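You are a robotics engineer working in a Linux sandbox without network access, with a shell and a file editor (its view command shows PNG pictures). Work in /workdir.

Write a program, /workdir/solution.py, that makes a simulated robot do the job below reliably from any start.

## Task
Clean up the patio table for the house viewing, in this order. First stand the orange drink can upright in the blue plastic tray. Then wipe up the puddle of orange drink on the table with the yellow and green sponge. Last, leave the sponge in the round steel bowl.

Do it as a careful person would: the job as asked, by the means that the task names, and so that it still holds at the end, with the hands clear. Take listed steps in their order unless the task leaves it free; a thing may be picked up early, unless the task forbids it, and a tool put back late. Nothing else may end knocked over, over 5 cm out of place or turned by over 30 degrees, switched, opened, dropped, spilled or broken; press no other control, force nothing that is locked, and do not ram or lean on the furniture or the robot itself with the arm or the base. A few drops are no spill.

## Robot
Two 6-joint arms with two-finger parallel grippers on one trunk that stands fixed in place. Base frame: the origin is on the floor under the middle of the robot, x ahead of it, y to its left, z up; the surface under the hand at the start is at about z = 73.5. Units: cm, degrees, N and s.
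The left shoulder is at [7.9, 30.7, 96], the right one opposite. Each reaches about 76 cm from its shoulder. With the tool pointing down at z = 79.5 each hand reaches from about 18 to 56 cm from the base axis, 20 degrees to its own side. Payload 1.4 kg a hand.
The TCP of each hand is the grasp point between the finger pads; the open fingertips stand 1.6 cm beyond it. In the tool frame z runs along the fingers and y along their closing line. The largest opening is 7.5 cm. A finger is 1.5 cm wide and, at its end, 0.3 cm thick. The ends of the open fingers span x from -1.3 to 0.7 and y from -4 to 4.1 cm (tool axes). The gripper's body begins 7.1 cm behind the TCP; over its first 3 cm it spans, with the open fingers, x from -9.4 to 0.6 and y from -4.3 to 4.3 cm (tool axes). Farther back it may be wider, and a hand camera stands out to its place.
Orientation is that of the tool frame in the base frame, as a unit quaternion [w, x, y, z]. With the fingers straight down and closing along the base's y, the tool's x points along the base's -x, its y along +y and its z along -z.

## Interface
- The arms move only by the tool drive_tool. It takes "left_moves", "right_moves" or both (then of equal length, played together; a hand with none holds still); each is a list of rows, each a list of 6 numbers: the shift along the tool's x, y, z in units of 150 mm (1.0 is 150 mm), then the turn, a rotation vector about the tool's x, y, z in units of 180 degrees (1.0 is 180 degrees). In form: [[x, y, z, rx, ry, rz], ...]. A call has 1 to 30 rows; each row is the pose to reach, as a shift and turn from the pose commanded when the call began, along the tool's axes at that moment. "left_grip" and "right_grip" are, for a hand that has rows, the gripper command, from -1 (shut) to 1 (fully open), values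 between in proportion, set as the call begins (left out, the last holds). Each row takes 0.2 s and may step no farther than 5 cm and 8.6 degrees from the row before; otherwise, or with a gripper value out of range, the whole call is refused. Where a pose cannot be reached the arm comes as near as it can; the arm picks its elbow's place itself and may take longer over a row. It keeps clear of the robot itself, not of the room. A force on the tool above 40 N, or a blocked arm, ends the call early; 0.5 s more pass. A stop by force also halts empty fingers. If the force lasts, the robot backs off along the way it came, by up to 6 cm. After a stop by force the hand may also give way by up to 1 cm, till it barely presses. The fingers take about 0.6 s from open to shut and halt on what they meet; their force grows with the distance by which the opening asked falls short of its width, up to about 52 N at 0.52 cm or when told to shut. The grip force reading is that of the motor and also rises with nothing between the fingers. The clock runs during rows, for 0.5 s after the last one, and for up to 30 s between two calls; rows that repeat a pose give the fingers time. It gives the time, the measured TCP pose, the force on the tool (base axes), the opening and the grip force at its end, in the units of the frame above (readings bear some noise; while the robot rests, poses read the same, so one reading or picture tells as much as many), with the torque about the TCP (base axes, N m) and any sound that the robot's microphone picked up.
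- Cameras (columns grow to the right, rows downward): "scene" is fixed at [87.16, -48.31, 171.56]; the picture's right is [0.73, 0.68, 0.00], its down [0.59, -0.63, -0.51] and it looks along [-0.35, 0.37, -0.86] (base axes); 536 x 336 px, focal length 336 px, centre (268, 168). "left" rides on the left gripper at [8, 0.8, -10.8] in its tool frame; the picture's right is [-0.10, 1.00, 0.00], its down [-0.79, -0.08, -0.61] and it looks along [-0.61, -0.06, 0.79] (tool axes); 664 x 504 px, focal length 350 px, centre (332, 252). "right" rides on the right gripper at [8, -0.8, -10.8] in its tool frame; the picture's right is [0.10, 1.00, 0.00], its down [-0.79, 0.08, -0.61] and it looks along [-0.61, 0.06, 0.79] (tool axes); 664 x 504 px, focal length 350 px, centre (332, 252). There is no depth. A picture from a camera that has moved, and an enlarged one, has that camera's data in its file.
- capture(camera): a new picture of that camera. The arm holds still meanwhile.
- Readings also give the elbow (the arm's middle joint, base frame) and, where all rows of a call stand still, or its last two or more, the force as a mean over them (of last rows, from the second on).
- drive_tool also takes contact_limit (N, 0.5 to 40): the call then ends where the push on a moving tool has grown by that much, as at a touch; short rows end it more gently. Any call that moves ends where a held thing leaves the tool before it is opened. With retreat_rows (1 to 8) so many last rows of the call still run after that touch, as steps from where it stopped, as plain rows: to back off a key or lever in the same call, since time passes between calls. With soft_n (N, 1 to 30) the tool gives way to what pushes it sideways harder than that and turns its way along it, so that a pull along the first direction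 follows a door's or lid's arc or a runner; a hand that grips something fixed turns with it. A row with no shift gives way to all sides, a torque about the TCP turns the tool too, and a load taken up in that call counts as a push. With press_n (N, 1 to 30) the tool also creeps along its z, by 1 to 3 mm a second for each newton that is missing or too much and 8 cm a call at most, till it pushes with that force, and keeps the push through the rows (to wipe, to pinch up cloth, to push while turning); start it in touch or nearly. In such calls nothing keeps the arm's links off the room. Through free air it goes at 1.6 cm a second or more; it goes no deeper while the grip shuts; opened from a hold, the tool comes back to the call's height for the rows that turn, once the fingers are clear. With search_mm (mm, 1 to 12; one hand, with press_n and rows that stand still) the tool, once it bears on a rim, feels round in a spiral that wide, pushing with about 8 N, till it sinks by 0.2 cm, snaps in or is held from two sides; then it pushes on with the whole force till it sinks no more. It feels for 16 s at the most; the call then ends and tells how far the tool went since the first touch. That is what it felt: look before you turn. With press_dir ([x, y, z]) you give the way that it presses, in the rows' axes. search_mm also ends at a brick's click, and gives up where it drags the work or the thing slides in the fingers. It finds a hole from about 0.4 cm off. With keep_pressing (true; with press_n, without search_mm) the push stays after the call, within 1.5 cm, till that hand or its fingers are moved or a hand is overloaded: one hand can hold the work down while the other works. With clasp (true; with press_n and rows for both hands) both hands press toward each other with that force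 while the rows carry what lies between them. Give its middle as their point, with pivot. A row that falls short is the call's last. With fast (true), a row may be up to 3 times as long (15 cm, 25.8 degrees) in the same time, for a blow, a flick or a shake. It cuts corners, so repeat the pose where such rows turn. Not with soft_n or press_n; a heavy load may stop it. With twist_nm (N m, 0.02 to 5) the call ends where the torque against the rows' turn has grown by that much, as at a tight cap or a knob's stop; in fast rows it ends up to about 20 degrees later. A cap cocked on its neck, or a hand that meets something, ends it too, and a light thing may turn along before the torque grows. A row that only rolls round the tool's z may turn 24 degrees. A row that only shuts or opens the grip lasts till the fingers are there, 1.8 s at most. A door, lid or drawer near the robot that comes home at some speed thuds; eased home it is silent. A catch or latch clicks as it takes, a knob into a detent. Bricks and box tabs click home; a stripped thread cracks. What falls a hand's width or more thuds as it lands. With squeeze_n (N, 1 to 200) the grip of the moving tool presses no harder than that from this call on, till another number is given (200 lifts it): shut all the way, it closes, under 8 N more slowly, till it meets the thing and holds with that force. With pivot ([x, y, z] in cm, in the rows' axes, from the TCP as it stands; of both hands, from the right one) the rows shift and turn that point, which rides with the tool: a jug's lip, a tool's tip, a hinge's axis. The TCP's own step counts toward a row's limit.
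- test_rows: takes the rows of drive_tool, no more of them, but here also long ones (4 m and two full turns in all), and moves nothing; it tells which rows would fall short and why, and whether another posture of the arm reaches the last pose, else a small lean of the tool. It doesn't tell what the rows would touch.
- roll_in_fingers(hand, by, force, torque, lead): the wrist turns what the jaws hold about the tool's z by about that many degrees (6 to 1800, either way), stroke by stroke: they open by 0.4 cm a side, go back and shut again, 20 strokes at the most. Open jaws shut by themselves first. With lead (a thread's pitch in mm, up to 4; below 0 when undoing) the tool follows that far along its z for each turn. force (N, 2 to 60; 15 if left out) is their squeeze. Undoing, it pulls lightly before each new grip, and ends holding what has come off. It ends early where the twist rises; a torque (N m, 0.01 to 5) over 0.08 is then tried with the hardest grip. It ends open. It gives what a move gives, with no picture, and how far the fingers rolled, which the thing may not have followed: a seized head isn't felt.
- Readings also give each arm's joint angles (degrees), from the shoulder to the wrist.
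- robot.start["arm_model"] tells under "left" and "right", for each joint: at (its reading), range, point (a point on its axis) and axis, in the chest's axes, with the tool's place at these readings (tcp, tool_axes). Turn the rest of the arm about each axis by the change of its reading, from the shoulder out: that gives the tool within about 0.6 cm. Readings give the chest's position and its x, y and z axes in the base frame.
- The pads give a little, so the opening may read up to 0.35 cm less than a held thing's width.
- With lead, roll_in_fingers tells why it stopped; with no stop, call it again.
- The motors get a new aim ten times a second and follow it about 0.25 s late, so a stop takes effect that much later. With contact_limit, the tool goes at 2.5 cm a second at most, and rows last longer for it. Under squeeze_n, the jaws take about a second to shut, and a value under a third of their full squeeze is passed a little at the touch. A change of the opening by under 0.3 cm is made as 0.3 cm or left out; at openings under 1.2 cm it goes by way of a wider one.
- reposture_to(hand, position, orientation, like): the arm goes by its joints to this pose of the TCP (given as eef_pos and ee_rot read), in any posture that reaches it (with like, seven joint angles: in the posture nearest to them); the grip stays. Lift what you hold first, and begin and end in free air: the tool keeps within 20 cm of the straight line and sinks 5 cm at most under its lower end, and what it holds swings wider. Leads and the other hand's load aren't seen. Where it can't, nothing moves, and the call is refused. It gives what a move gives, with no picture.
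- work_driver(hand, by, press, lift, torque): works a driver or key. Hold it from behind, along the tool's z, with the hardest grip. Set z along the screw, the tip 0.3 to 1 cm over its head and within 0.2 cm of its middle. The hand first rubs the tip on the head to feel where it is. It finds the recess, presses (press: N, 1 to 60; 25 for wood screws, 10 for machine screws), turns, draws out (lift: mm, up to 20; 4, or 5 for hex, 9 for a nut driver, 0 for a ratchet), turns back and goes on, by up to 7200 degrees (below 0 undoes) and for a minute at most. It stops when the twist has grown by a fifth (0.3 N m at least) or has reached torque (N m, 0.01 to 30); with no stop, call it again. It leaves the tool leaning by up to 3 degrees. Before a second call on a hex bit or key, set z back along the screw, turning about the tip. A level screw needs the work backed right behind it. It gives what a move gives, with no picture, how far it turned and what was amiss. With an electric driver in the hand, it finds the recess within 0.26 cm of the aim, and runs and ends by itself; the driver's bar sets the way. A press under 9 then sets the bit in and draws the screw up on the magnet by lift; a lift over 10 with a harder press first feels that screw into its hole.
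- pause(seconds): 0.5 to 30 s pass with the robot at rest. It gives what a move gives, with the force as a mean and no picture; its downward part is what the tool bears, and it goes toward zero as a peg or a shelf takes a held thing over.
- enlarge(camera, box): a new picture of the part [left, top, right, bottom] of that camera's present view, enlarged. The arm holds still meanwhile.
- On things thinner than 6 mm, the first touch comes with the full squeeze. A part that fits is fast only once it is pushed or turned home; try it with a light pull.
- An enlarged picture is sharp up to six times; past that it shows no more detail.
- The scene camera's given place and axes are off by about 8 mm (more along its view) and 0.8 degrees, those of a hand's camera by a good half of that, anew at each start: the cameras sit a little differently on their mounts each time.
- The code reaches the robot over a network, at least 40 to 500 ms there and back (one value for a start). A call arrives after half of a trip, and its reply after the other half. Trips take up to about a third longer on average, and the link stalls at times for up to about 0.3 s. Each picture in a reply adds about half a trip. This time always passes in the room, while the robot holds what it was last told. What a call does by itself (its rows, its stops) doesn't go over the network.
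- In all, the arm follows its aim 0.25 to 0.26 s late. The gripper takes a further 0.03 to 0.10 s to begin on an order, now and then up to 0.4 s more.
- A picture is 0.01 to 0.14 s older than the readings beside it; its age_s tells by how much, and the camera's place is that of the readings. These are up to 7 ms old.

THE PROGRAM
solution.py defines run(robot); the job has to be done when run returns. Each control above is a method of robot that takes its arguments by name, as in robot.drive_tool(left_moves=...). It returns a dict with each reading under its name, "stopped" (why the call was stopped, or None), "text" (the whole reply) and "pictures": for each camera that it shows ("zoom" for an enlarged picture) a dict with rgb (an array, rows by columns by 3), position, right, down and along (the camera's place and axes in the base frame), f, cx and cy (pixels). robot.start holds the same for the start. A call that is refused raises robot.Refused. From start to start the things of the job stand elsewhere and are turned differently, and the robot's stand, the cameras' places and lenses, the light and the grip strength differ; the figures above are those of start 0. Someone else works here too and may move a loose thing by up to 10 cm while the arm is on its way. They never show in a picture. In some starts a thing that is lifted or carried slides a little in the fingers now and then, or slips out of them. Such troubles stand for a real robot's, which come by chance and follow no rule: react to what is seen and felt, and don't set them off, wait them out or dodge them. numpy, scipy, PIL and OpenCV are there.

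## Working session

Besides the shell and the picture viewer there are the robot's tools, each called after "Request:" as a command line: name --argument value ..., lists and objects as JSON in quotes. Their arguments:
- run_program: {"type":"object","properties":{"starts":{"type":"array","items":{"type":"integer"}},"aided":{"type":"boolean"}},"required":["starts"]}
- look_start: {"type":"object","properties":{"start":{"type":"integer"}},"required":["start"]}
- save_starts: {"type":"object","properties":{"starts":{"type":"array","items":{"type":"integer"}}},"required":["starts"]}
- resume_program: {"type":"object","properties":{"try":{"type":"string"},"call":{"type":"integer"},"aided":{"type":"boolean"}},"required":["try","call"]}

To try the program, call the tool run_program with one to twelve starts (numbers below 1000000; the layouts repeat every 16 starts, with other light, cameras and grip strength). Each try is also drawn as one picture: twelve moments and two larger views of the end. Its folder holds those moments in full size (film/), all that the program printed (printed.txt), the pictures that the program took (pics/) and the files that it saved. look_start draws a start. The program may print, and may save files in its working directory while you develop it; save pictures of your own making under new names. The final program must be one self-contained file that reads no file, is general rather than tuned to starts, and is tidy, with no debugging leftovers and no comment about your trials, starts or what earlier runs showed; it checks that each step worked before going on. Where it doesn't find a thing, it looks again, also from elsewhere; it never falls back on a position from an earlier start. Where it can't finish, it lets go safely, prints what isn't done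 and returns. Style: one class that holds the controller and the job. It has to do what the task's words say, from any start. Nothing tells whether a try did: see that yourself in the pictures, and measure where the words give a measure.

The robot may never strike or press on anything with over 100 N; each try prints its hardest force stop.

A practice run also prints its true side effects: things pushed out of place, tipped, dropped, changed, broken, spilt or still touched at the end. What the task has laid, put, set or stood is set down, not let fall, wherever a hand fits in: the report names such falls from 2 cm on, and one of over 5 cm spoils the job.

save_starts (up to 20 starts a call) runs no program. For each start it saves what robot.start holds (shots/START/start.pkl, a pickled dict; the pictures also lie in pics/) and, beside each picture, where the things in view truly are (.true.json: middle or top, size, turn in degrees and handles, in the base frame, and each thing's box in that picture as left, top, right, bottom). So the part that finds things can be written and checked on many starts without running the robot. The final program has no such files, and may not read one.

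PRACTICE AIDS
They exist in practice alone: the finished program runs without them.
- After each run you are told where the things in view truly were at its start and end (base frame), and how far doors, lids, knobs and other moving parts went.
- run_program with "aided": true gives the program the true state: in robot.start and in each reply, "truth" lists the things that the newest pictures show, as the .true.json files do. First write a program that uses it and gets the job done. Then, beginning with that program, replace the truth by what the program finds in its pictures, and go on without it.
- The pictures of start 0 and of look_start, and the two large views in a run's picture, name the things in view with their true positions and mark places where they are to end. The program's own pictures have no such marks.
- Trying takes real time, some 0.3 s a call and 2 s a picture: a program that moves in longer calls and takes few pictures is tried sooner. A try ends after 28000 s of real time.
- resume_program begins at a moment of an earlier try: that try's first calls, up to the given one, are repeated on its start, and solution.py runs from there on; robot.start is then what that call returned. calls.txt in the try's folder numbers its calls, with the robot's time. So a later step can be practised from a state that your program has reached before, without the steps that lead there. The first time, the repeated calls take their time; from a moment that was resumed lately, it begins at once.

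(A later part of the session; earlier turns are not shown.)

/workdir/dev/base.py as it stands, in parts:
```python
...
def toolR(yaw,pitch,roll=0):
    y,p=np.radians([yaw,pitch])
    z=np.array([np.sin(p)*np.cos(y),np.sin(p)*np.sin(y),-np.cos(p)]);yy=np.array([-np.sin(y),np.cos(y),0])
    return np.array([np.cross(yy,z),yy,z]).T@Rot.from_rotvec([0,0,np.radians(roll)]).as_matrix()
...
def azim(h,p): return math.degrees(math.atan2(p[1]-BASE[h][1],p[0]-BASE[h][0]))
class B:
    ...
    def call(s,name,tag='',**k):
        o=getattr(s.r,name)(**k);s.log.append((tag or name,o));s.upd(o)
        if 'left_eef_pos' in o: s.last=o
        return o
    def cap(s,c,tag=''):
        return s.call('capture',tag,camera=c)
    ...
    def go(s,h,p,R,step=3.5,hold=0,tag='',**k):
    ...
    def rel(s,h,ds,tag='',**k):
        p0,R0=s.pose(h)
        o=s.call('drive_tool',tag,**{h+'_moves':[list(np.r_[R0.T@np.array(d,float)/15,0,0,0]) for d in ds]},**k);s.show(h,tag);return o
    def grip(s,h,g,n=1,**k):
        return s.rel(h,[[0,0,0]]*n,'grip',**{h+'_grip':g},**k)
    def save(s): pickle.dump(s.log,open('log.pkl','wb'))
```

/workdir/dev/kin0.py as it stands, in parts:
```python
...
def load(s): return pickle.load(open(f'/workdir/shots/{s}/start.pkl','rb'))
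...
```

```bash
cd /workdir/runs/003_start0; cut -c1-250 printed.txt | head -12; cat > /workdir/dev/mont.py <<'E'
import sys
from PIL import Image, ImageDraw
def mont(files,cols,w,out='/tmp/a.png'):
    ims=[Image.open(f).convert('RGB') if isinstance(f,str) else Image.fromarray(f) for f in files]
    h=max(int(w*i.height/i.width) for i in ims)
    W=Image.new('RGB',(w*cols,h*((len(ims)+cols-1)//cols)))
    for k,im in enumerate(ims):
        im=im.resize((w,int(w*im.height/im.width)),Image.LANCZOS)
        if isinstance(files[k],str): ImageDraw.Draw(im).text((3,3),files[k].split('/')[-1],fill=(255,0,255))
        W.paste(im,((k%cols)*w,(k//cols)*h))
    W.save(out)
if __name__=='__main__': mont(sys.argv[3:],int(sys.argv[1]),int(sys.argv[2]))
E
python3 /workdir/dev/mont.py 4 420 $(ls pics/*right.png | tail -15); cp /tmp/a.png /tmp/b.png;  python3 /workdir/dev/mont.py 2 700 pics/*zoom.png
```

```text
 r t 1.4 at [ 29.68 -15.21 100.15] err [-0.32 -0.21  0.15] rot [0.1 0.4 0.2] F [-5.7, -4.0, -3.8] g 7.5 0.0 
again r t 2.3 at [ 29.99 -14.97 100.01] err [-0.01  0.03  0.01] rot [ 0.3  0.1 -0.1] F [-3.3, -2.8, -1.4] g 7.5 0.1 
UNREACHABLE  [12.26 34.15 55.43 90.43  0.    2.26 48.25]
 r t 4.0 at [ 41.   -21.08  99.92] err [-1.    0.92 -0.08] rot [ 0.1 -0.9  0.6] F [-10.5, -1.6, -5.4] g 7.5 0.0  right hand out of reach, approached as far as the arm can: row 4 (row 4: joint 4 at its end (1 is at the shoulder); short by 1.3 cm and 1
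UNREACHABLE again [12.26 34.15 55.43 90.43  0.    2.26 48.25]
again r t 4.8 at [ 41.21 -21.26  99.81] err [-0.79  0.74 -0.19] rot [-0.  -0.8  0.7] F [-6.1, -0.9, -2.5] g 7.5 0.1  right hand out of reach, approached as far as the arm can: row 1 (row 1: joint 4 at its end (1 is at the shoulder); short by 1.1 cm a
UNREACHABLE  [20.94 47.66 44.1  88.25  0.    0.94 49.83]
 r t 6.3 at [ 44.94 -15.41  95.19] err [-0.06 -0.41  0.19] rot [ 0.1 -0.5 -0.4] F [-12.7, -4.6, -4.3] g 7.5 0.1 
UNREACHABLE again [20.94 47.66 44.1  88.25  0.    0.94 49.83]
again r t 7.4 at [ 45.05 -15.04  94.74] err [ 0.05 -0.04 -0.26] rot [ 0.  -0.1 -0.1] F [-12.1, -6.0, -4.0] g 7.5 0.1 
UNREACHABLE  None
 r t 8.5 at [ 45.07 -15.02  94.76] err [-9.93  9.98 -8.24] rot [-3.2 14.6 14.8] F [-5.8, -2.9, -2.2] g 7.5 0.1  right hand out of reach, approached as far as the arm can: row 1 (row 1: joint 4 at its end (1 is at the shoulder); short by 3.4 cm and 4.
```

View /tmp/b.png

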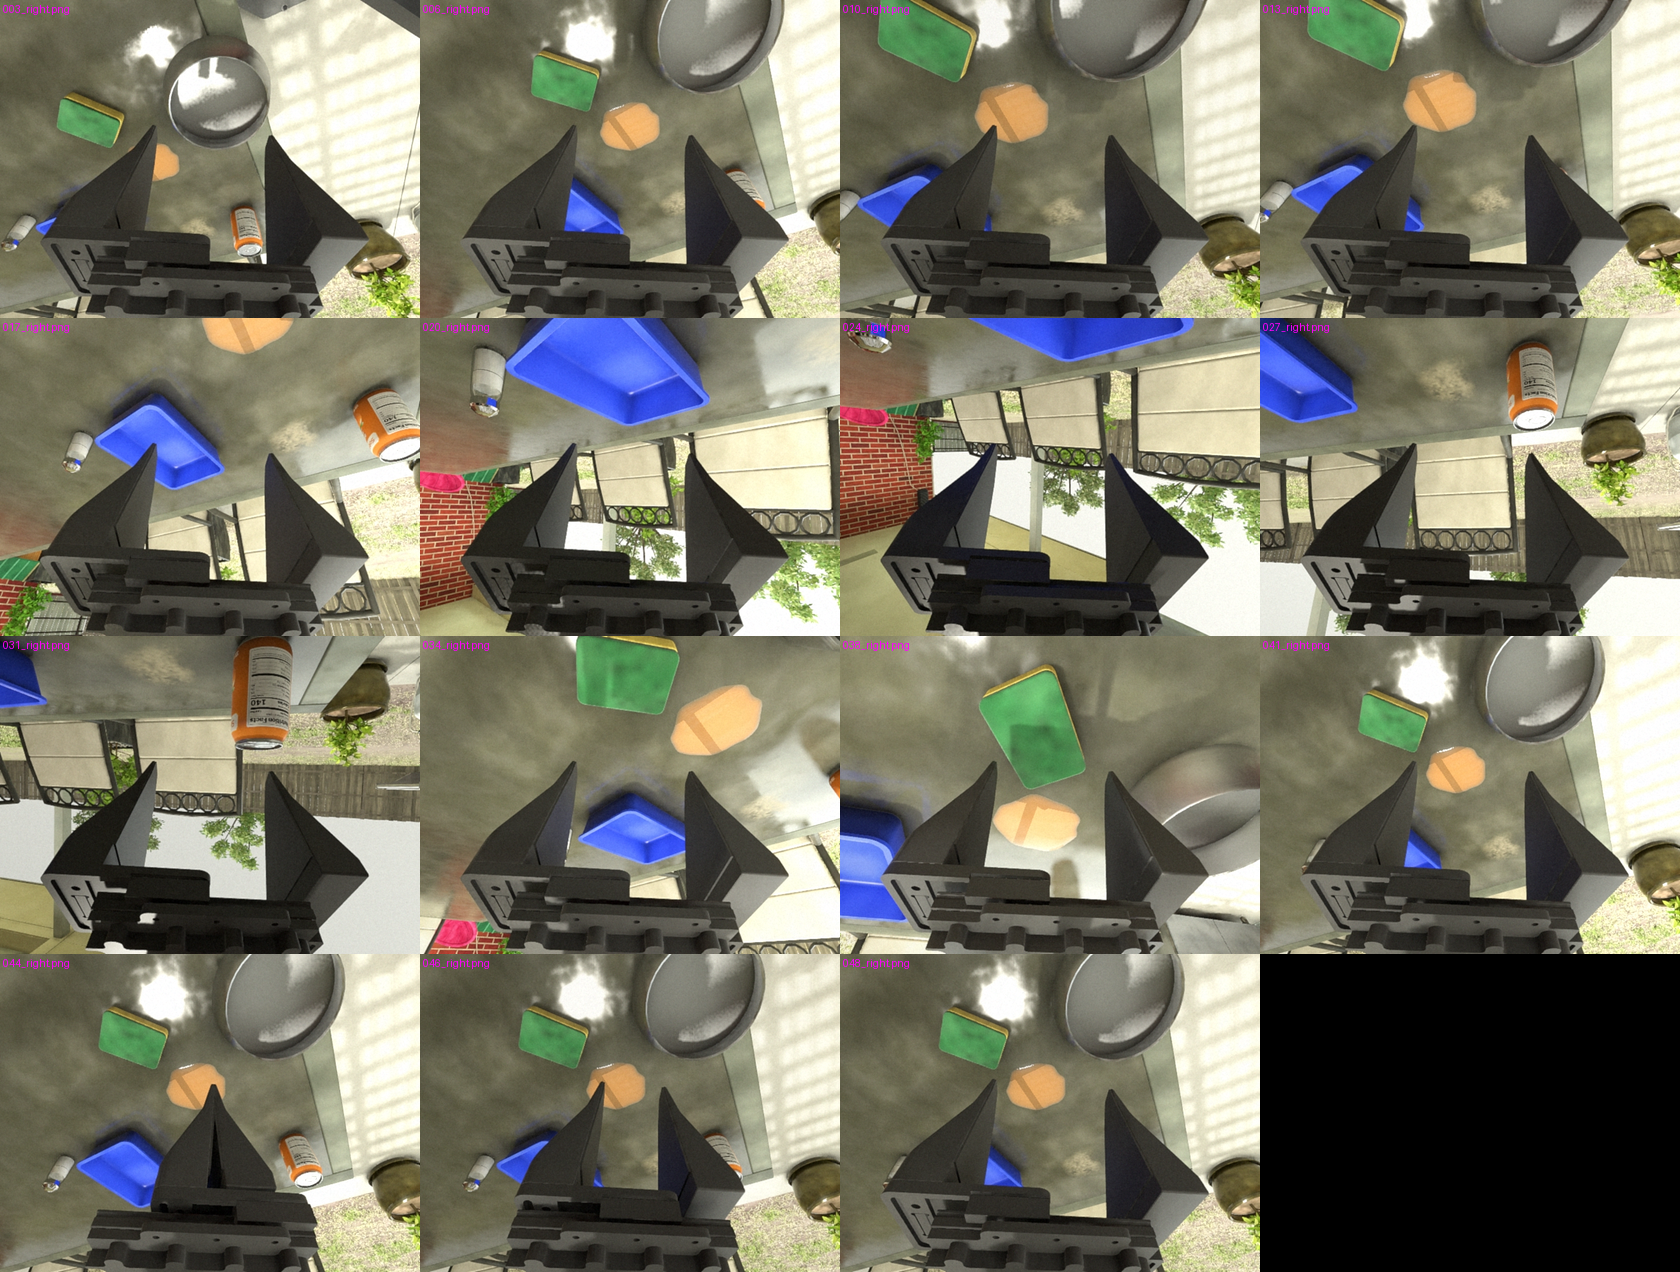

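View /tmp/a.png

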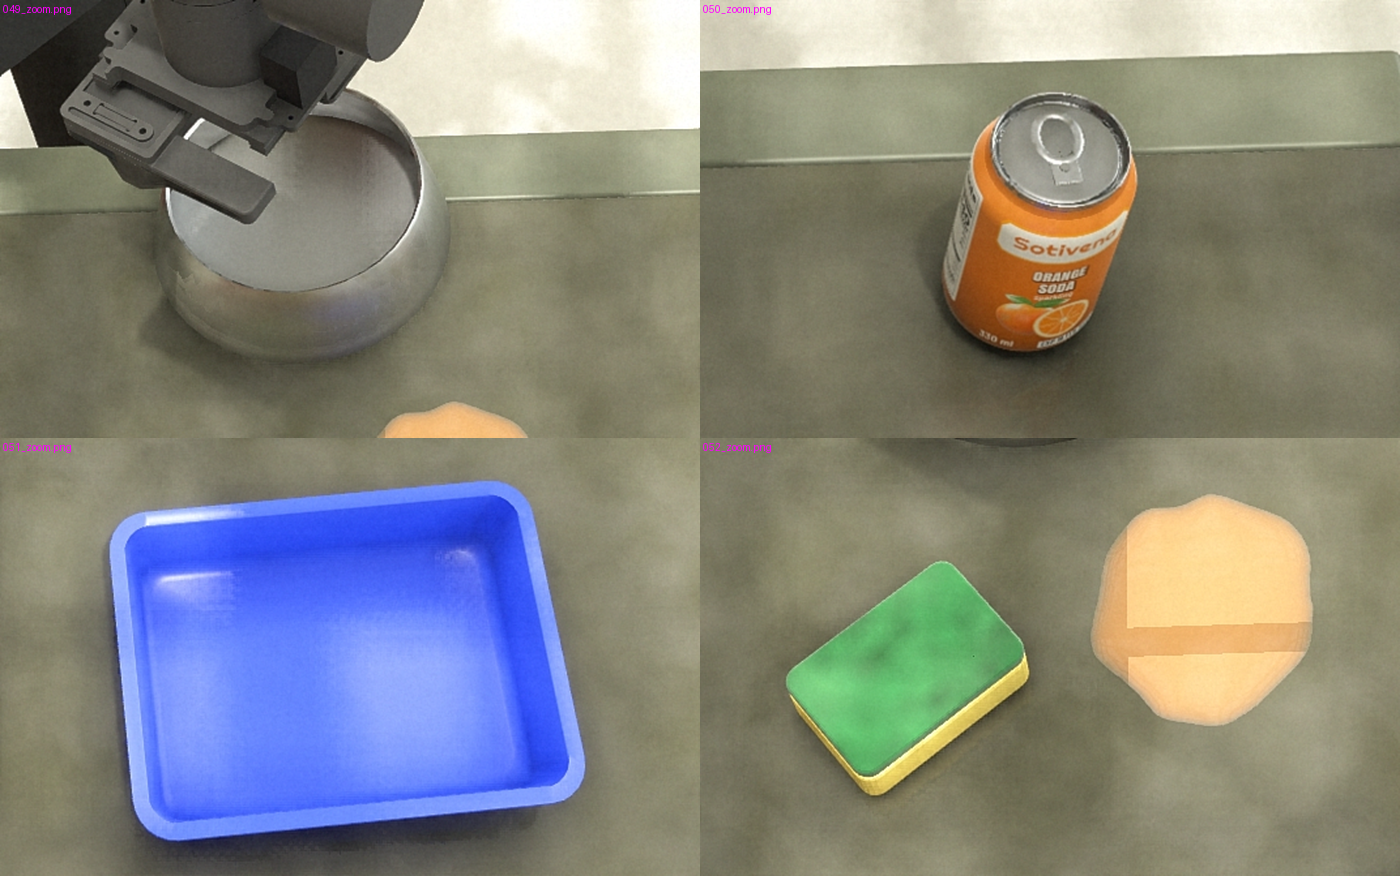

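```bash
cd /workdir/dev; cat > col.py <<'E'
from kin0 import *
import cv2
from mont import mont
# chroma scatter: classify pixels
def feats(rgb):
    f=cv2.GaussianBlur(rgb,(0,0),0.7).astype(np.float32)
    return cv2.cvtColor(f/255,cv2.COLOR_RGB2HSV)
for s in range(16):
    d=load(s);c=d['pictures']['scene'];hsv=feats(c['rgb']);out=[]
    for t in json.load(open(f'/workdir/shots/{s}/pics/000_scene.true.json'))['things']:
        l,tp,r,b=t['box'];x=hsv[tp:b,l:r].reshape(-1,3)
        def st(m): return np.percentile(x[m],[10,50,90],axis=0).T.round(2).tolist() if m.sum()>5 else None
        f=lambda a:' '.join('/'.join(f'{v:.0f}' if i==0 else f'{v*100:.0f}' for v in row) for i,row in enumerate(a)) if a else None
        if t['name']=='drink can': out.append(('can',f(st((x[:,0]<45)&(x[:,1]>.5)))))
        if t['name']=='sponge': out.append(('g',f(st((x[:,0]>95)&(x[:,0]<170)&(x[:,1]>.3)))));out.append(('y',f(st((x[:,0]>35)&(x[:,0]<70)&(x[:,1]>.45)))))
        if 'tray' in t['name']: out.append(('b',f(st((x[:,0]>200)&(x[:,0]<260)&(x[:,1]>.35)))))
    print(s,' | '.join(f'{a} {b}' for a,b in out))
E
python3 col.py; cat > rect.py <<'E'
from kin0 import *
import cv2
from mont import mont
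log=pickle.load(open('/workdir/runs/003_start0/log.pkl','rb'))
Z=[o['pictures']['zoom'] for t,o in log if 'zoom' in o.get('pictures',{})]
def proj(c,P):
    X=(P-c['position'])@np.array([c['right'],c['down'],c['along']]).T
    return np.stack([c['cx']+c['f']*X[...,0]/X[...,2],c['cy']+c['f']*X[...,1]/X[...,2]],-1)
def rect(c,ctr,yaw,z,half=13,res=30):
    g=np.arange(-half*res,half*res)/res;A,Bb=np.meshgrid(g,-g);y=np.radians(yaw)
    P=np.stack([ctr[0]+A*np.cos(y)-Bb*np.sin(y),ctr[1]+A*np.sin(y)+Bb*np.cos(y),A*0+z],-1)
    u=proj(c,P).astype(np.float32);im=cv2.remap(c['rgb'],u[...,0]-.5,u[...,1]-.5,cv2.INTER_CUBIC)
    for k in range(0,2*half*res,res):
        for j in range(0,2*half*res,res): im[k-1:k+1,j-1:j+1]=(255,0,0) if ((k//res-half)%5==0 or (j//res-half)%5==0) else 0
    return im
mont([rect(Z[2],[80.5,-25],-132,79),rect(Z[2],[80.5,-25],-132,73.8),rect(Z[0],[35.6,-10.4],0,79),rect(Z[0],[35.6,-10.4],0,73.5)],2,780)
E
python3 rect.py
```

```text
0 can 25/27/29 54/65/82 46/62/78 | b 229/231/232 59/72/82 69/91/100 | g 110/125/127 36/46/50 49/55/60 | y 47/49/58 46/50/52 37/61/72Traceback (most recent call last):
  File "/workdir/dev/col.py", line 11, in <module>
    l,tp,r,b=t['box'];x=hsv[tp:b,l:r].reshape(-1,3)
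             ~^^^^^^^
KeyError: 'box'
```

View /tmp/a.png

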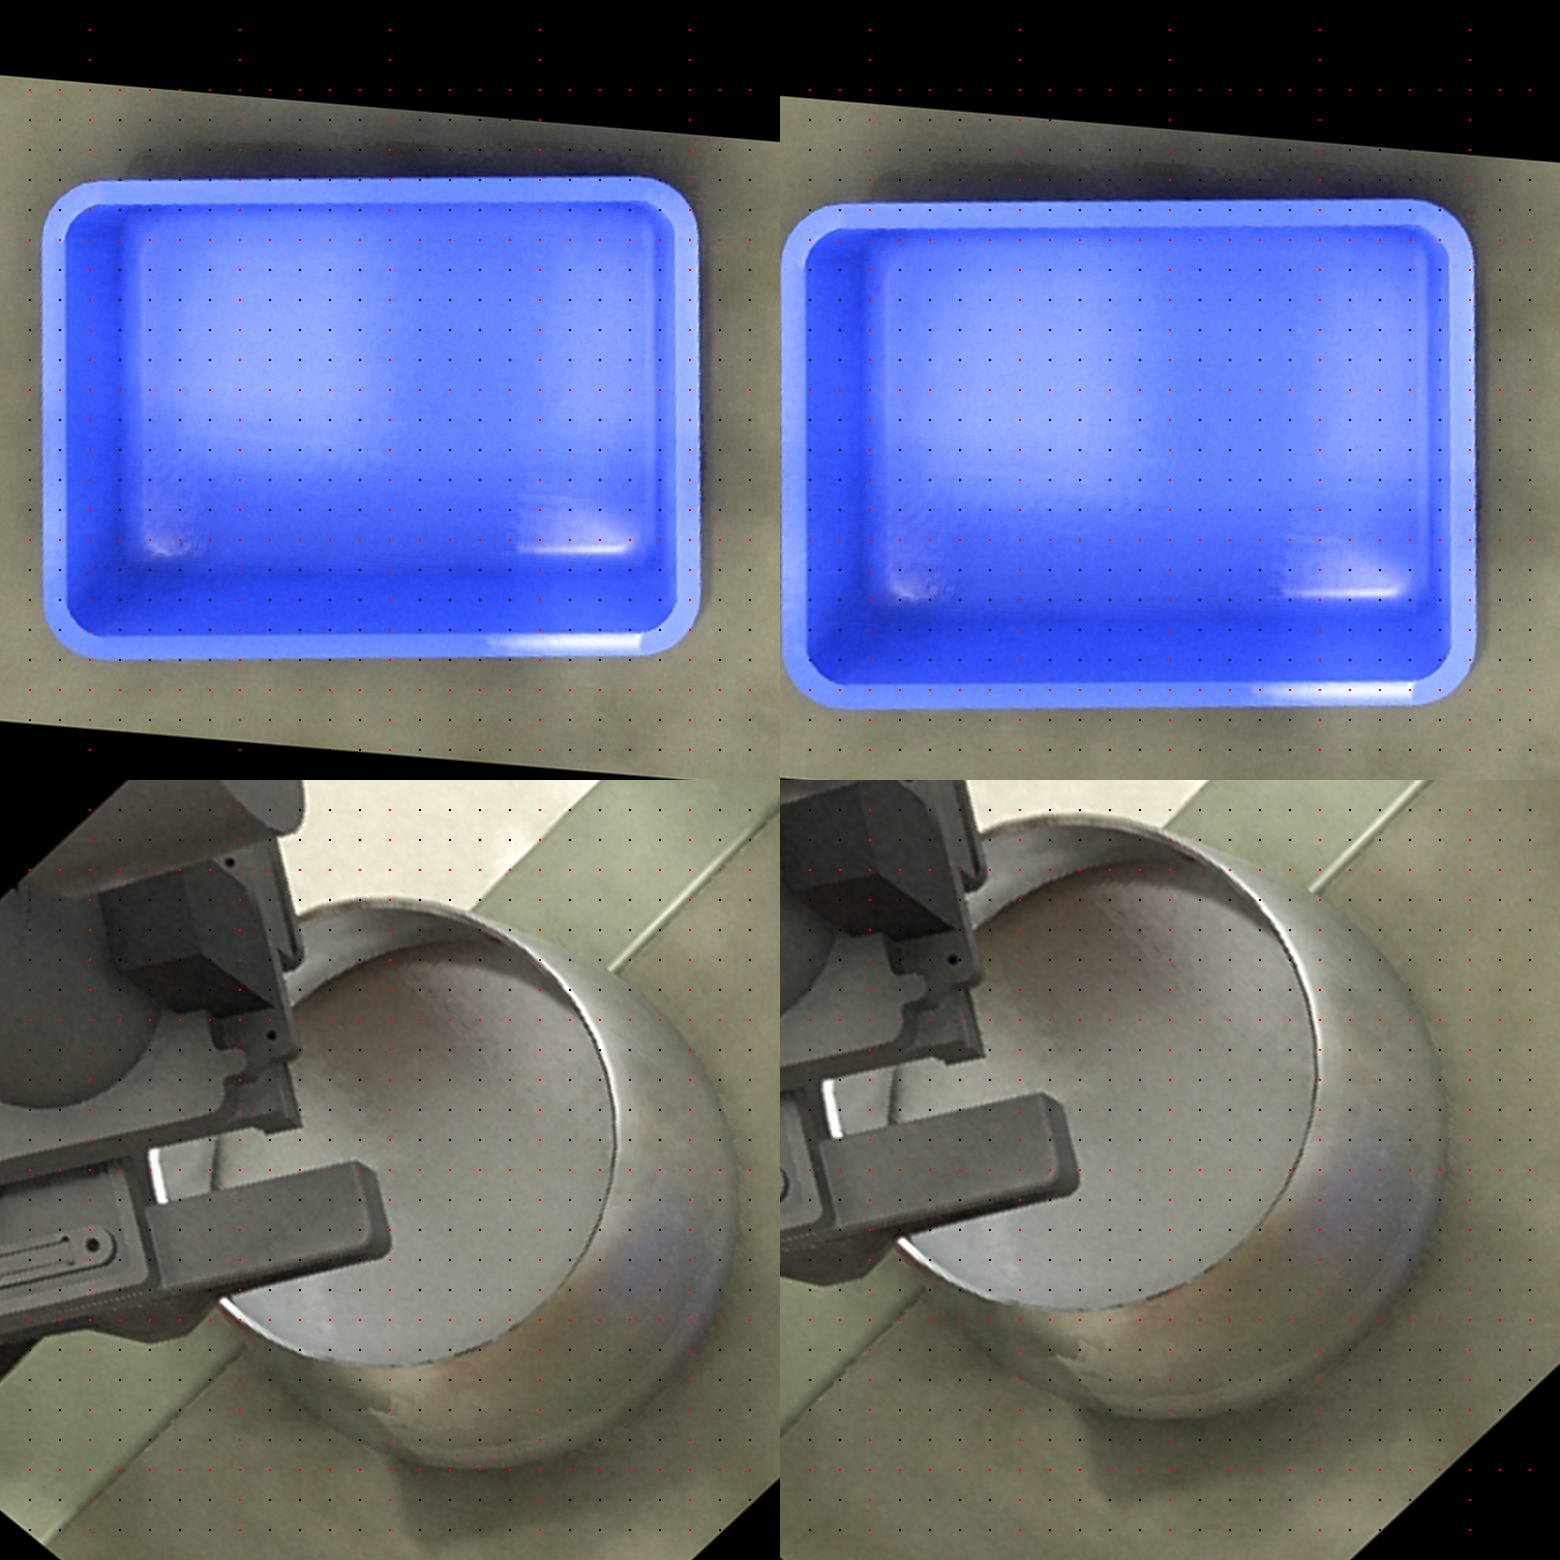

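```bash
cd /workdir/dev; sed -i "s/        l,tp,r,b=t\['box'\]/        if 'box' not in t: continue\n        l,tp,r,b=t['box']/" col.py; python3 col.py
```

```text
0 can 25/27/29 54/65/82 46/62/78 | b 229/231/232 59/72/82 69/91/100 | g 110/125/127 36/46/50 49/55/60 | y 47/49/58 46/50/52 37/61/72
1 can 24/25/28 54/65/84 48/61/89 | b 229/231/232 62/76/83 67/87/100 | g 121/131/132 35/41/44 52/60/63 | y 50/50/52 46/49/53 45/69/74
2 can 26/28/31 55/71/86 47/72/87 | b 229/230/232 59/76/79 47/85/100 | g 103/110/120 31/35/40 40/46/48 | y 51/52/53 46/51/55 51/71/77
3 can 28/30/33 54/64/80 51/88/97 | b 227/230/231 56/74/80 59/98/100 | g 123/133/134 31/33/37 52/73/80 | y 53/53/54 47/51/54 74/77/82
4 can 24/26/28 54/71/85 34/49/80 | b 229/232/233 53/76/84 24/77/99 | g 131/134/136 39/43/46 52/59/64 | y 45/47/52 47/55/66 31/38/64
5 can 24/25/26 52/61/69 41/66/76 | b 230/231/232 57/74/85 52/78/98 | g 130/133/134 39/47/50 45/56/62 | y 45/47/52 46/55/63 33/38/49
6 can 24/26/29 51/58/66 59/79/90 | b 231/232/234 56/76/80 64/79/87 | g 110/121/123 32/35/37 48/53/56 | y 45/46/52 47/51/58 36/54/69
7 can 25/27/29 54/69/88 43/58/71 | b 230/231/232 50/71/80 40/79/99 | g 108/121/123 32/37/39 55/63/67 | y 46/47/55 48/55/61 33/57/67
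8 can 24/26/29 53/66/83 45/59/73 | b 230/231/232 53/72/82 67/82/99 | g 115/127/129 36/43/46 45/55/62 | y 46/49/56 46/50/57 31/48/72
9 can 21/25/27 51/58/69 62/72/82 | b 231/232/233 63/77/81 57/81/96 | g 124/131/133 35/40/43 39/43/48 | y 46/47/50 46/48/53 31/55/61
10 can 25/26/27 54/68/73 26/60/78 | b 229/231/232 52/73/85 35/80/95 | g 129/132/133 39/45/47 47/54/58 | y 47/49/51 47/54/65 30/42/63
11 can 24/25/27 54/68/86 43/54/75 | b 230/231/232 67/77/82 48/73/96 | g 117/130/132 32/35/37 37/41/47 | y 47/51/53 46/51/55 35/53/64
12 can 25/26/30 55/71/85 40/57/75 | b 230/232/233 55/76/82 24/73/90 | g 132/139/141 31/32/37 42/67/74 | y 49/50/54 47/54/58 32/40/50
13 can 24/26/27 53/69/85 50/63/76 | b 230/231/232 60/76/80 63/90/97 | g 115/128/129 34/38/40 44/50/55 | y 45/48/51 46/50/55 33/57/66
14 can 27/28/30 56/73/87 52/67/86 | b 227/230/231 58/71/79 65/96/100 | g 122/129/130 33/37/39 58/67/70 | y 50/51/53 46/50/53 49/70/77
15 can 24/26/28 52/58/65 61/88/95 | b 224/230/232 46/69/83 42/91/100 | g 128/133/134 39/46/48 61/71/79 | y 46/51/56 46/51/58 29/45/69
```

Request:
save_starts --starts '[16,17,18,19,20,21,22,23,24,25,26,27,28,29,30,31]'

```text
shots/16: start.pkl, pics/000_scene.true.json, pics/000_right.true.json, pics/000_left.true.json
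shots/17: start.pkl, pics/000_scene.true.json, pics/000_right.true.json, pics/000_left.true.json
shots/18: start.pkl, pics/000_scene.true.json, pics/000_right.true.json, pics/000_left.true.json
shots/19: start.pkl, pics/000_scene.true.json, pics/000_right.true.json, pics/000_left.true.json
shots/20: start.pkl, pics/000_scene.true.json, pics/000_right.true.json, pics/000_left.true.json
shots/21: start.pkl, pics/000_scene.true.json, pics/000_right.true.json, pics/000_left.true.json
shots/22: start.pkl, pics/000_scene.true.json, pics/000_right.true.json, pics/000_left.true.json
shots/23: start.pkl, pics/000_scene.true.json, pics/000_right.true.json, pics/000_left.true.json
shots/24: start.pkl, pics/000_scene.true.json, pics/000_right.true.json, pics/000_left.true.json
shots/25: start.pkl, pics/000_scene.true.json, pics/000_right.true.json, pics/000_left.true.json
shots/26: start.pkl, pics/000_scene.true.json, pics/000_right.true.json, pics/000_left.true.json
shots/27: start.pkl, pics/000_scene.true.json, pics/000_right.true.json, pics/000_left.true.json
shots/28: start.pkl, pics/000_scene.true.json, pics/000_right.true.json, pics/000_left.true.json
shots/29: start.pkl, pics/000_scene.true.json, pics/000_right.true.json, pics/000_left.true.json
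shots/30: start.pkl, pics/000_scene.true.json, pics/000_right.true.json, pics/000_left.true.json
shots/31: start.pkl, pics/000_scene.true.json, pics/000_right.true.json, pics/000_left.true.json
```

```bash
cd /workdir/dev; python3 -c "
from kin0 import *
for s in list(range(0,4))+list(range(16,20)):
    d=load(s);th={}
    for t in json.load(open(f'/workdir/shots/{s}/pics/000_scene.true.json'))['things']: th[t['name'][:6]]=t['centre'][:2]
    print(s,d['right_eef_pos'],d['pictures']['scene']['position'],d['pictures']['scene']['f'],th)
"; python3 mont.py 4 420 $(for s in $(seq 16 31); do echo ../shots/$s/pics/000_scene.png; done)
```

```text
0 [29.3, -26.27, 102.01] [ 87.16 -48.31 171.56] 335.5 {'drink ': [62.2, 8.8], 'blue p': [80.5, -25.0], 'sponge': [47.9, -29.6], 'dog bo': [35.6, -10.4]}
1 [31.7, -23.55, 99.14] [110.31  31.5  157.46] 316.5 {'drink ': [55.1, 6.3], 'blue p': [75.1, 10.4], 'sponge': [62.6, -23.8], 'dog bo': [42.0, -26.0]}
2 [27.09, -2.79, 99.23] [-38.85  86.92 116.8 ] 461.6 {'drink ': [41.9, 9.9], 'blue p': [64.6, 37.4], 'sponge': [72.3, 12.9], 'dog bo': [62.2, -9.9]}
3 [29.39, -26.33, 99.14] [ 57.57  69.1  152.03] 424.1 {'drink ': [51.2, 1.4], 'blue p': [82.6, -24.2], 'sponge': [55.6, -36.8], 'dog bo': [36.1, -11.7]}
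16 [32.54, -22.06, 99.13] [129.65  -3.56 142.24] 333.6 {'drink ': [62.2, 8.8], 'blue p': [80.5, -25.0], 'sponge': [47.9, -29.6], 'dog bo': [35.6, -10.4]}
17 [27.64, -18.7, 103.25] [111.54 -23.36 156.19] 456.8 {'drink ': [55.1, 6.3], 'blue p': [75.1, 10.4], 'sponge': [62.6, -23.8], 'dog bo': [42.0, -26.0]}
18 [26.42, -7.22, 99.19] [-26.04 102.37 117.89] 461.6 {'drink ': [41.9, 9.9], 'blue p': [64.6, 37.4], 'sponge': [72.3, 12.9], 'dog bo': [62.2, -9.9]}
19 [29.74, -29.33, 99.13] [128.3  -29.19 145.47] 315.2 {'drink ': [51.2, 0.8], 'blue p': [82.6, -24.2], 'sponge': [55.6, -36.8], 'dog bo': [36.1, -11.7]}
```

View /tmp/a.png

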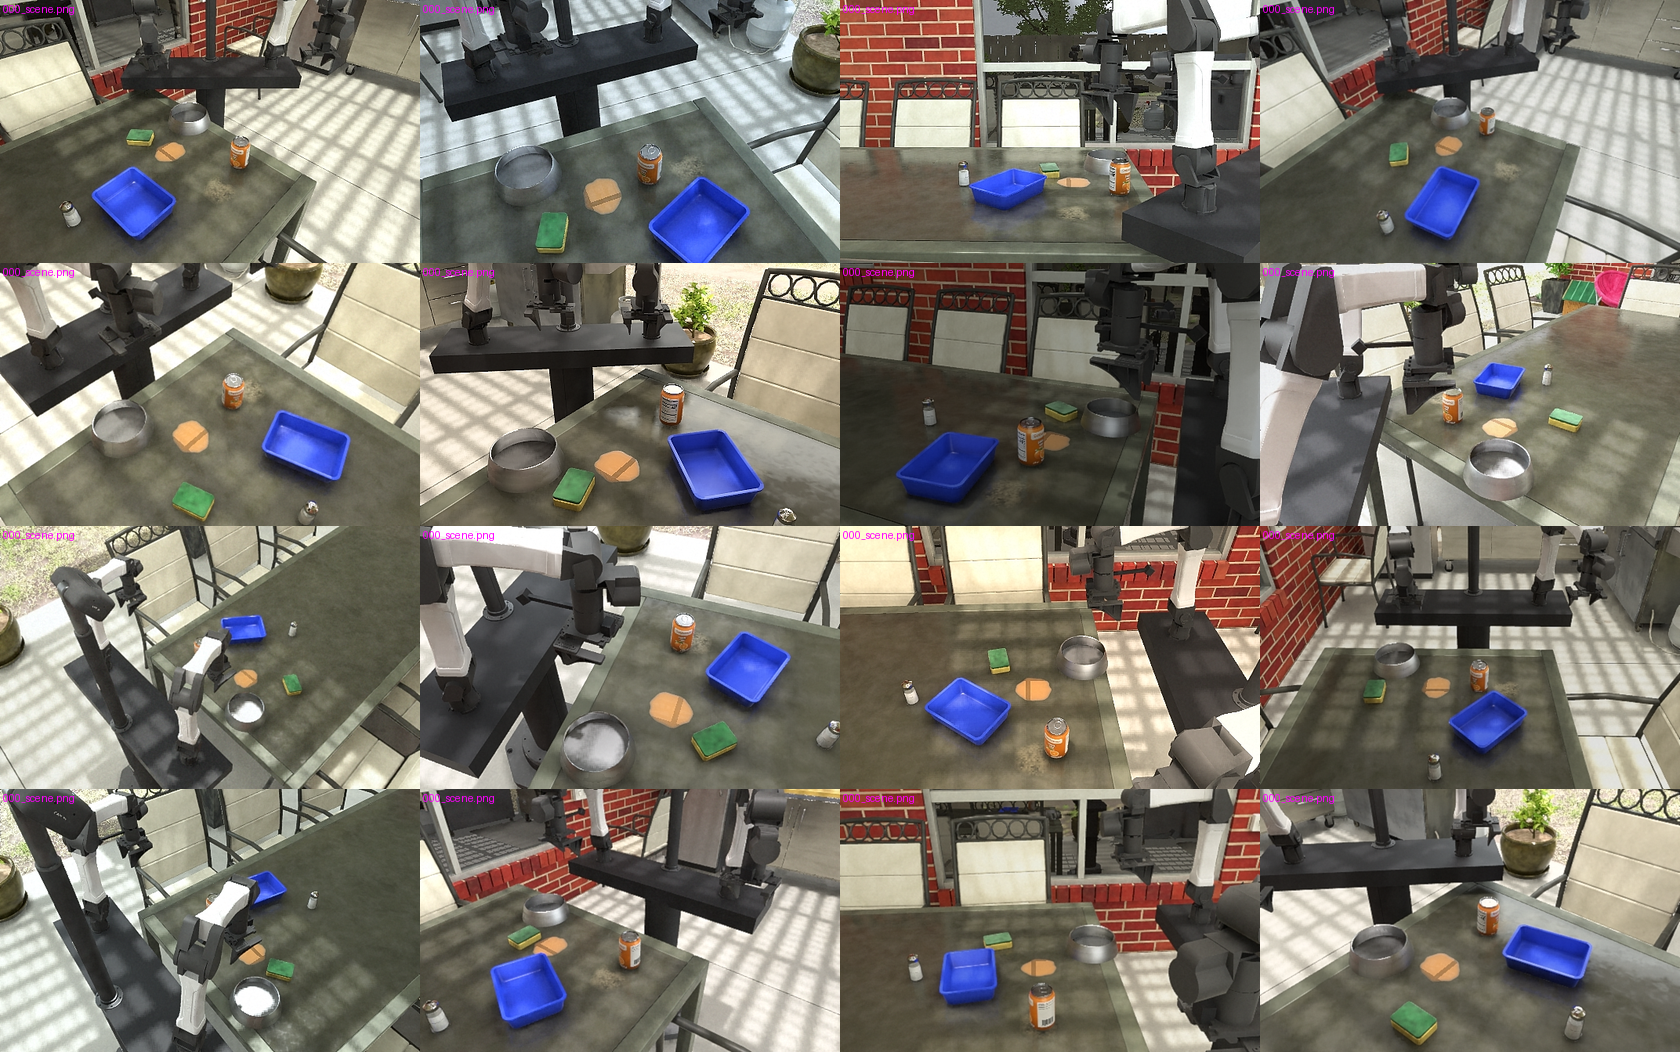

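```bash
cd /workdir; python3 - <<'E'
import sys; sys.path.insert(0,'dev')
from kin0 import *
import cv2
for s in range(16):
    d=load(s);out=[]
    for ss in (s,s+16):
        c=load(ss)['pictures']['scene'];hsv=cv2.cvtColor(c['rgb'].astype(np.float32)/255,cv2.COLOR_RGB2HSV)
        m=((hsv[...,0]>20)&(hsv[...,0]<38)&(hsv[...,1]>.33)&(hsv[...,1]<.58)&(hsv[...,2]>.4)).astype(np.uint8)
        m=cv2.morphologyEx(m,cv2.MORPH_OPEN,np.ones((4,4)))
        n,l,st,ce=cv2.connectedComponentsWithStats(m);k=1+st[1:,4].argmax()
        v,u=np.nonzero(l==k);r=np.c_[(u+.5-c['cx'])/c['f'],(v+.5-c['cy'])/c['f'],u*0+1]@np.array([c['right'],c['down'],c['along']])
        P=c['position']+r*((73.5-c['position'][2])/r[:,2])[:,None];out+=[P.mean(0)[:2],np.ptp(P,axis=0)[:2]]
    print(s,*out)
E
cat dev/base.py > solution.py; cat >> solution.py <<'E'
def run(robot):
    b=B(robot)
    try:
        h='right'
        S=np.array(b.truth['sponge']['centre']);R=toolR(84,25)
        b.go(h,S+[0,0,10],R);b.go(h,S+[0,0,5],R);b.cap(h)
        b.go(h,S+[0,0,1.0],R,step=1.5);b.go(h,S+[0,0,1.0],R);b.cap(h)
        b.grip(h,-1,1,squeeze_n=8);b.grip(h,-1,3);b.cap(h);print(b.truth['sponge'])
        b.go(h,S+[0,0,8],R);b.cap(h);print(b.truth['sponge'])
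        P=np.array([55.5,-17.5,76.1]);a=azim(h,P);R=toolR(a,25);e=np.array([math.cos(math.radians(a)),math.sin(math.radians(a)),0]);n=np.array([-e[1],e[0],0])
        b.go(h,P-8*n+[0,0,6],R);b.go(h,P-8*n+[0,0,2],R);b.cap(h);print(b.truth['sponge'])
        for i in range(8): b.rel(h,[[0,0,-.5]]*2,'down')
        b.cap(h);print(b.truth['sponge'])
        b.call('enlarge',camera='scene',box=[190,150,320,240])
        b.rel(h,[n*k for k in range(1,17)],'stroke');b.cap(h);print(b.truth['sponge'])
        b.rel(h,[[0,0,k] for k in range(2,12,2)],'up')
        b.go(h,[40,-25,95],toolR(20,0));b.cap(h)
        b.call('enlarge',camera='scene',box=[190,150,320,240])
    finally: b.save()
E
```

```text
0 [ 55.2  -16.02] [10.96 11.39] [ 55.12 -15.12] [8.93 8.15]
1 [58.01 -6.37] [11.06  9.82] [56.9  -9.13] [10.81  9.35]
2 [138.67  45.51] [39.23  9.77] [124.52  54.44] [35.56 12.88]
3 [ 55.42 -16.9 ] [10.24 10.53] [ 55.99 -17.98] [10.66 10.67]
4 [ 50.74 -14.4 ] [11.11  9.73] [ 51.46 -13.61] [11.44 10.11]
5 [62.2  12.05] [10.61 10.39] [60.62 11.24] [10.8  10.55]
6 [46.88 -4.79] [ 7.4  10.15] [48.37 -7.41] [6.79 8.62]
7 [50.76 25.62] [8.54 9.8 ] [151.53 168.25] [17.65 25.68]
8 [ 57.2  -14.92] [8.13 2.49] [ 58.36 -14.57] [11.82 10.27]
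9 [48.21 -8.15] [6.48 8.78] [51.57 -8.47] [11.38  9.99]
10 [ 55.69 -18.88] [11.36  9.68] [ 53.83 -13.25] [6.74 8.09]
11 [ 50.08 -14.34] [11.51 10.21] [ 50.63 -13.1 ] [11.86 10.07]
12 [ 49.67 -11.71] [9.67 8.22] [ 47.69 -12.66] [8.13 7.02]
13 [ 55.9  -14.69] [11.68 10.67] [ 57.83 -12.76] [10.79 10.64]
14 [ 61.5  -20.02] [11.04  9.53] [ 57.38 -19.08] [6.83 9.7 ]
15 [54.73 19.21] [7.18 7.86] [52.17 18.83] [10.87 10.61]
```

Request:
run_program --starts '[0]' --aided true

```text
start 0: the program ran to its end; ended at 34 s after 30 calls; force stops 0; side effects: sponge is still touched; picture: runs/005_start0/film.png
truly, at the start (base frame, cm): drink can middle [62.2, 8.8, 79.3], turned 50.0 degrees; blue plastic tray middle [80.5, -25.0, 76.2], turned -132.0 degrees; sponge middle [47.9, -29.6, 75.1]; dog bowl middle [35.6, -10.4, 76.2], turned -129.0 degrees
truly, at the end (base frame, cm): drink can middle [62.2, 8.8, 79.3], turned 50.0 degrees; blue plastic tray middle [80.5, -25.0, 76.2], turned -132.0 degrees; sponge middle [39.6, -24.7, 93.9]; dog bowl middle [35.6, -10.4, 76.2], turned -129.0 degrees
.23] err [-0.21 -0.24  0.13] rot [-0.5 -0.1 -0.2] F [-2.6, 0.6, 0.9] g 7.5 0.0 
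 r t 4.2 at [ 48.36 -29.53  80.56] err [0.46 0.07 0.46] rot [-0.1 -0.6 -0. ] F [-1.3, -0.4, 2.5] g 7.5 0.1 
 r t 5.7 at [ 47.95 -29.45  76.  ] err [ 0.05  0.15 -0.1 ] rot [ 0.  -0.2  0.1] F [-0.2, 0.0, 1.4] g 7.5 0.0 
 r t 6.6 at [ 47.78 -29.56  75.96] err [-0.12  0.04 -0.14] rot [-0.   0.3 -0.1] F [-4.1, 0.6, 2.0] g 7.5 0.1 
grip r t 9.3 at [ 47.78 -29.37  75.97] F [-3.0, -0.7, 3.3] g 4.92 5.1 
grip r t 10.5 at [ 47.77 -29.46  75.98] F [-1.4, -0.1, 2.8] g 4.8 5.9 
{'name': 'sponge', 'centre': [47.6, -29.6, 75.1], 'corners': [[44.1, -33.6, 73.8], [50.2, -34.3, 73.9], [51.2, -25.5, 73.8], [45.1, -24.9, 73.9]], 'top_z': 76.7}
 r t 12.1 at [ 47.42 -29.49  81.91] err [-0.48  0.11 -1.19] rot [ 0.5  1.6 -0. ] F [0.0, 0.7, -1.7] g 4.8 4.4 
{'name': 'sponge', 'centre': [47.3, -29.5, 80.8], 'corners': [[43.7, -33.5, 79.5], [49.8, -34.2, 79.4], [50.8, -25.5, 79.5], [44.6, -24.9, 79.7]], 'top_z': 82.6}
 r t 14.9 at [ 57.65 -25.53  83.44] err [ 0.19 -0.27  1.34] rot [-0.1 -1.   0. ] F [-4.9, -0.6, 0.2] g 4.8 5.0 
 r t 16.0 at [ 57.7  -25.13  78.45] err [0.24 0.13 0.35] rot [-0.1 -0.9  0.4] F [0.6, 0.1, 1.7] g 4.8 4.8 
{'name': 'sponge', 'centre': [57.6, -25.4, 77.2], 'corners': [[54.1, -29.4, 75.9], [62.6, -27.3, 75.8], [61.0, -21.3, 75.9], [52.6, -23.4, 76.0]], 'top_z': 79.0}
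down r t 17.3 at [ 57.79 -25.12  78.  ] F [-0.1, -0.1, 1.7] g 4.8 5.2 
down r t 18.3 at [ 57.82 -25.12  77.44] F [0.4, 0.1, 1.4] g 4.8 4.8 
down r t 19.4 at [ 57.79 -25.08  77.02] F [0.5, -0.8, 1.9] g 4.8 4.9 
down r t 20.5 at [ 57.76 -25.11  76.45] F [-0.5, -1.0, 1.8] g 4.8 5.0 
down r t 21.6 at [ 57.85 -25.13  76.28] F [-2.5, -0.4, 3.5] g 4.8 5.4 
down r t 22.6 at [ 57.99 -25.1   76.09] F [-0.7, 0.1, 3.9] g 4.8 5.2 
down r t 23.7 at [ 58.11 -25.08  75.98] F [-3.4, -0.7, 5.4] g 4.8 5.4 
down r t 24.7 at [ 58.29 -25.09  75.77] F [-2.3, -0.9, 6.2] g 4.8 4.9 
{'name': 'sponge', 'centre': [58.1, -25.3, 75.1], 'corners': [[54.6, -29.3, 73.9], [63.2, -27.1, 76.3], [61.7, -21.3, 73.8], [53.1, -23.4, 73.9]], 'top_z': 76.7}
stroke r t 29.1 at [ 55.64 -10.16  75.94] F [-4.0, -4.7, 5.2] g 4.8 5.6 
{'name': 'sponge', 'centre': [55.8, -10.8, 75.1], 'corners': [[52.2, -14.8, 73.9], [60.8, -12.7, 73.9], [59.3, -6.8, 75.2], [50.7, -8.8, 76.4]], 'top_z': 76.7}
up r t 30.9 at [54.13 -9.98 82.68] F [-5.7, -2.6, -2.9] g 4.8 4.6 
 r t 33.0 at [ 40.15 -24.75  95.06] err [0.15 0.25 0.06] rot [ 0.8 -0.7 -0.1] F [5.0, 1.0, -0.6] g 4.8 4.8
```

```bash
cd /workdir/runs/005_start0; python3 /workdir/dev/mont.py 4 420 $(ls pics/*.png | grep -v 000_)
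```

```text
(no output)
```

View /tmp/a.png

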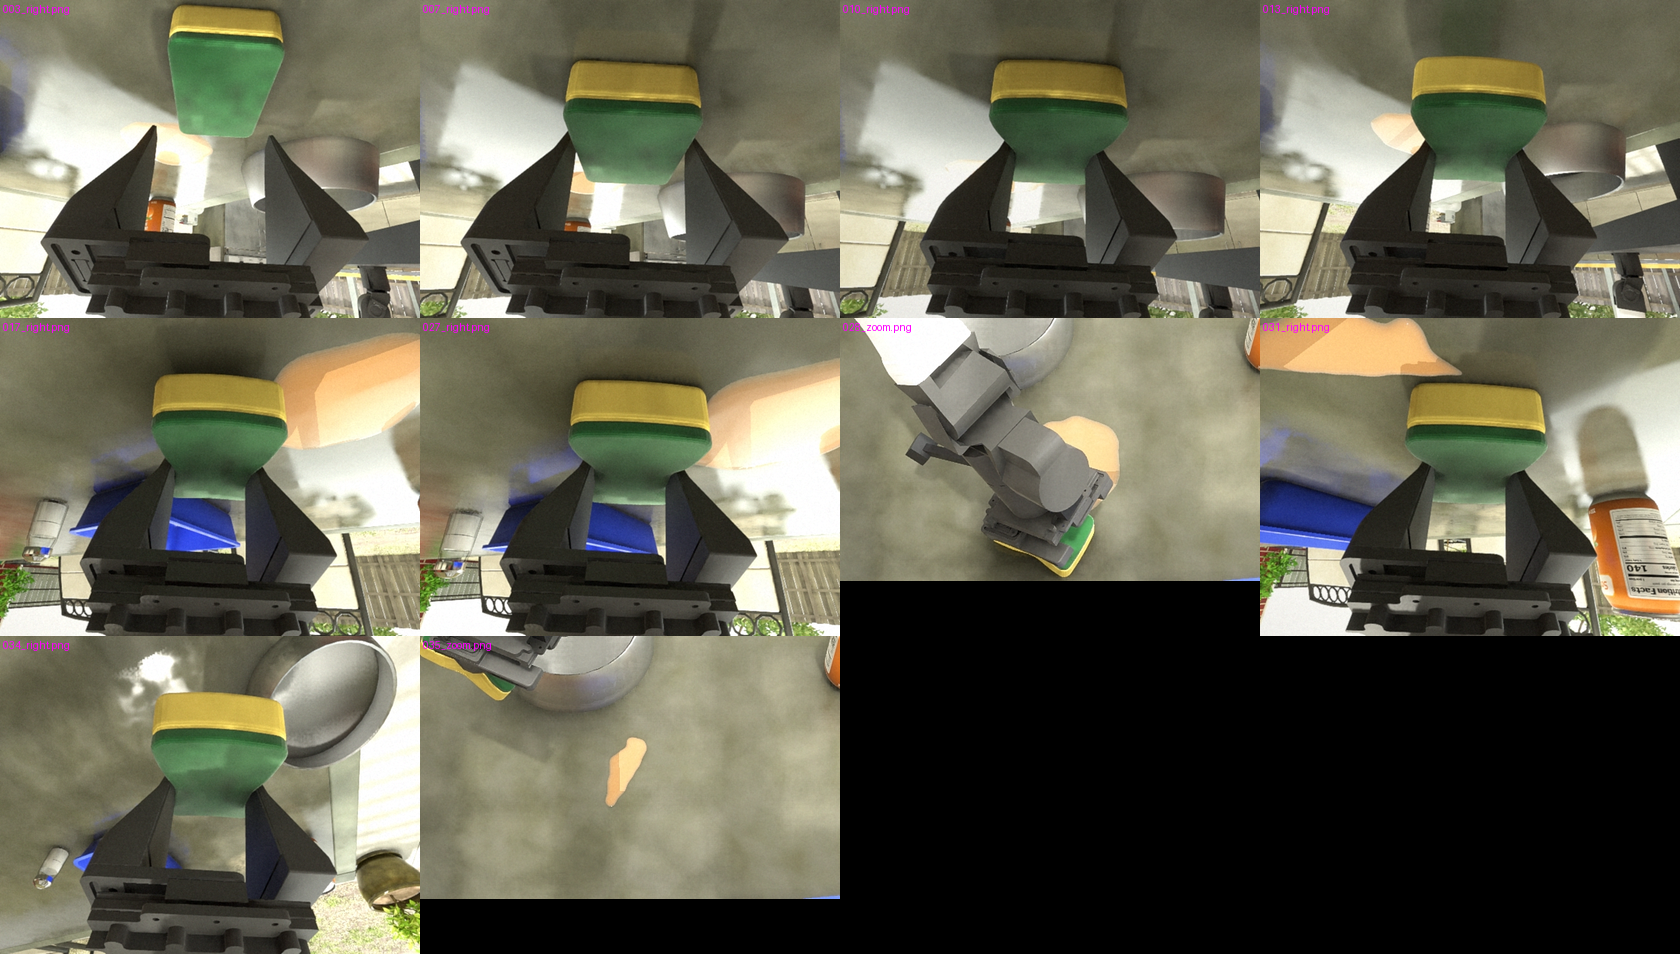

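```bash
cd /workdir; cat dev/base.py > solution.py; cat >> solution.py <<'E'
def run(robot):
    b=B(robot)
    def tc(): t=b.truth['drink can'];print('   CAN',t['centre'],t['tilt'],t['foot_top_z'],'TRAY',b.truth['blue plastic tray']['centre'])
    try:
        h='right'
        C=np.array(b.truth['drink can']['centre']);C[2]=82.0;a=azim(h,C);R=toolR(a,65);z=R[:,2];e=np.array([z[0],z[1],0]);e/=np.linalg.norm(e)
        b.go(h,C-16*e+[0,0,14],toolR(a,40))
        for d in (14,8,4.5,2,0):
            p=C-d*z
            b.go(h,p,R,step=2);b.go(h,p,R);b.cap(h);tc()
        b.grip(h,-1,1,squeeze_n=30);b.grip(h,-1,2);b.cap(h);tc()
        b.go(h,C+[0,0,3],R,step=1);b.cap(h);tc()
        b.go(h,C+[0,0,8],R,step=2);b.cap(h);tc()
        T=np.array(b.truth['blue plastic tray']['centre']);y=np.radians(48);T=T-4.5*np.array([np.cos(y),np.sin(y),0])-1.5*np.array([np.sin(y),-np.cos(y),0]);T[2]=82.3
        R=toolR(azim(h,T),65)
        b.go(h,T+[0,0,7.5],R,step=2.5);b.go(h,T+[0,0,7.5],R);b.cap(h);b.cap('scene');tc()
        b.go(h,T+[0,0,1.5],R,step=1.5);b.cap(h);tc()
        for i in range(7): b.rel(h,[[0,0,-.5]]*2,'down');b.cap('scene');tc()
        b.grip(h,1,1);b.cap(h);tc()
        b.rel(h,[-R[:,2]*k for k in range(1,12)],'back');b.cap(h);b.cap('scene');tc()
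    finally: b.save()
E
```

```text
(no output)
```

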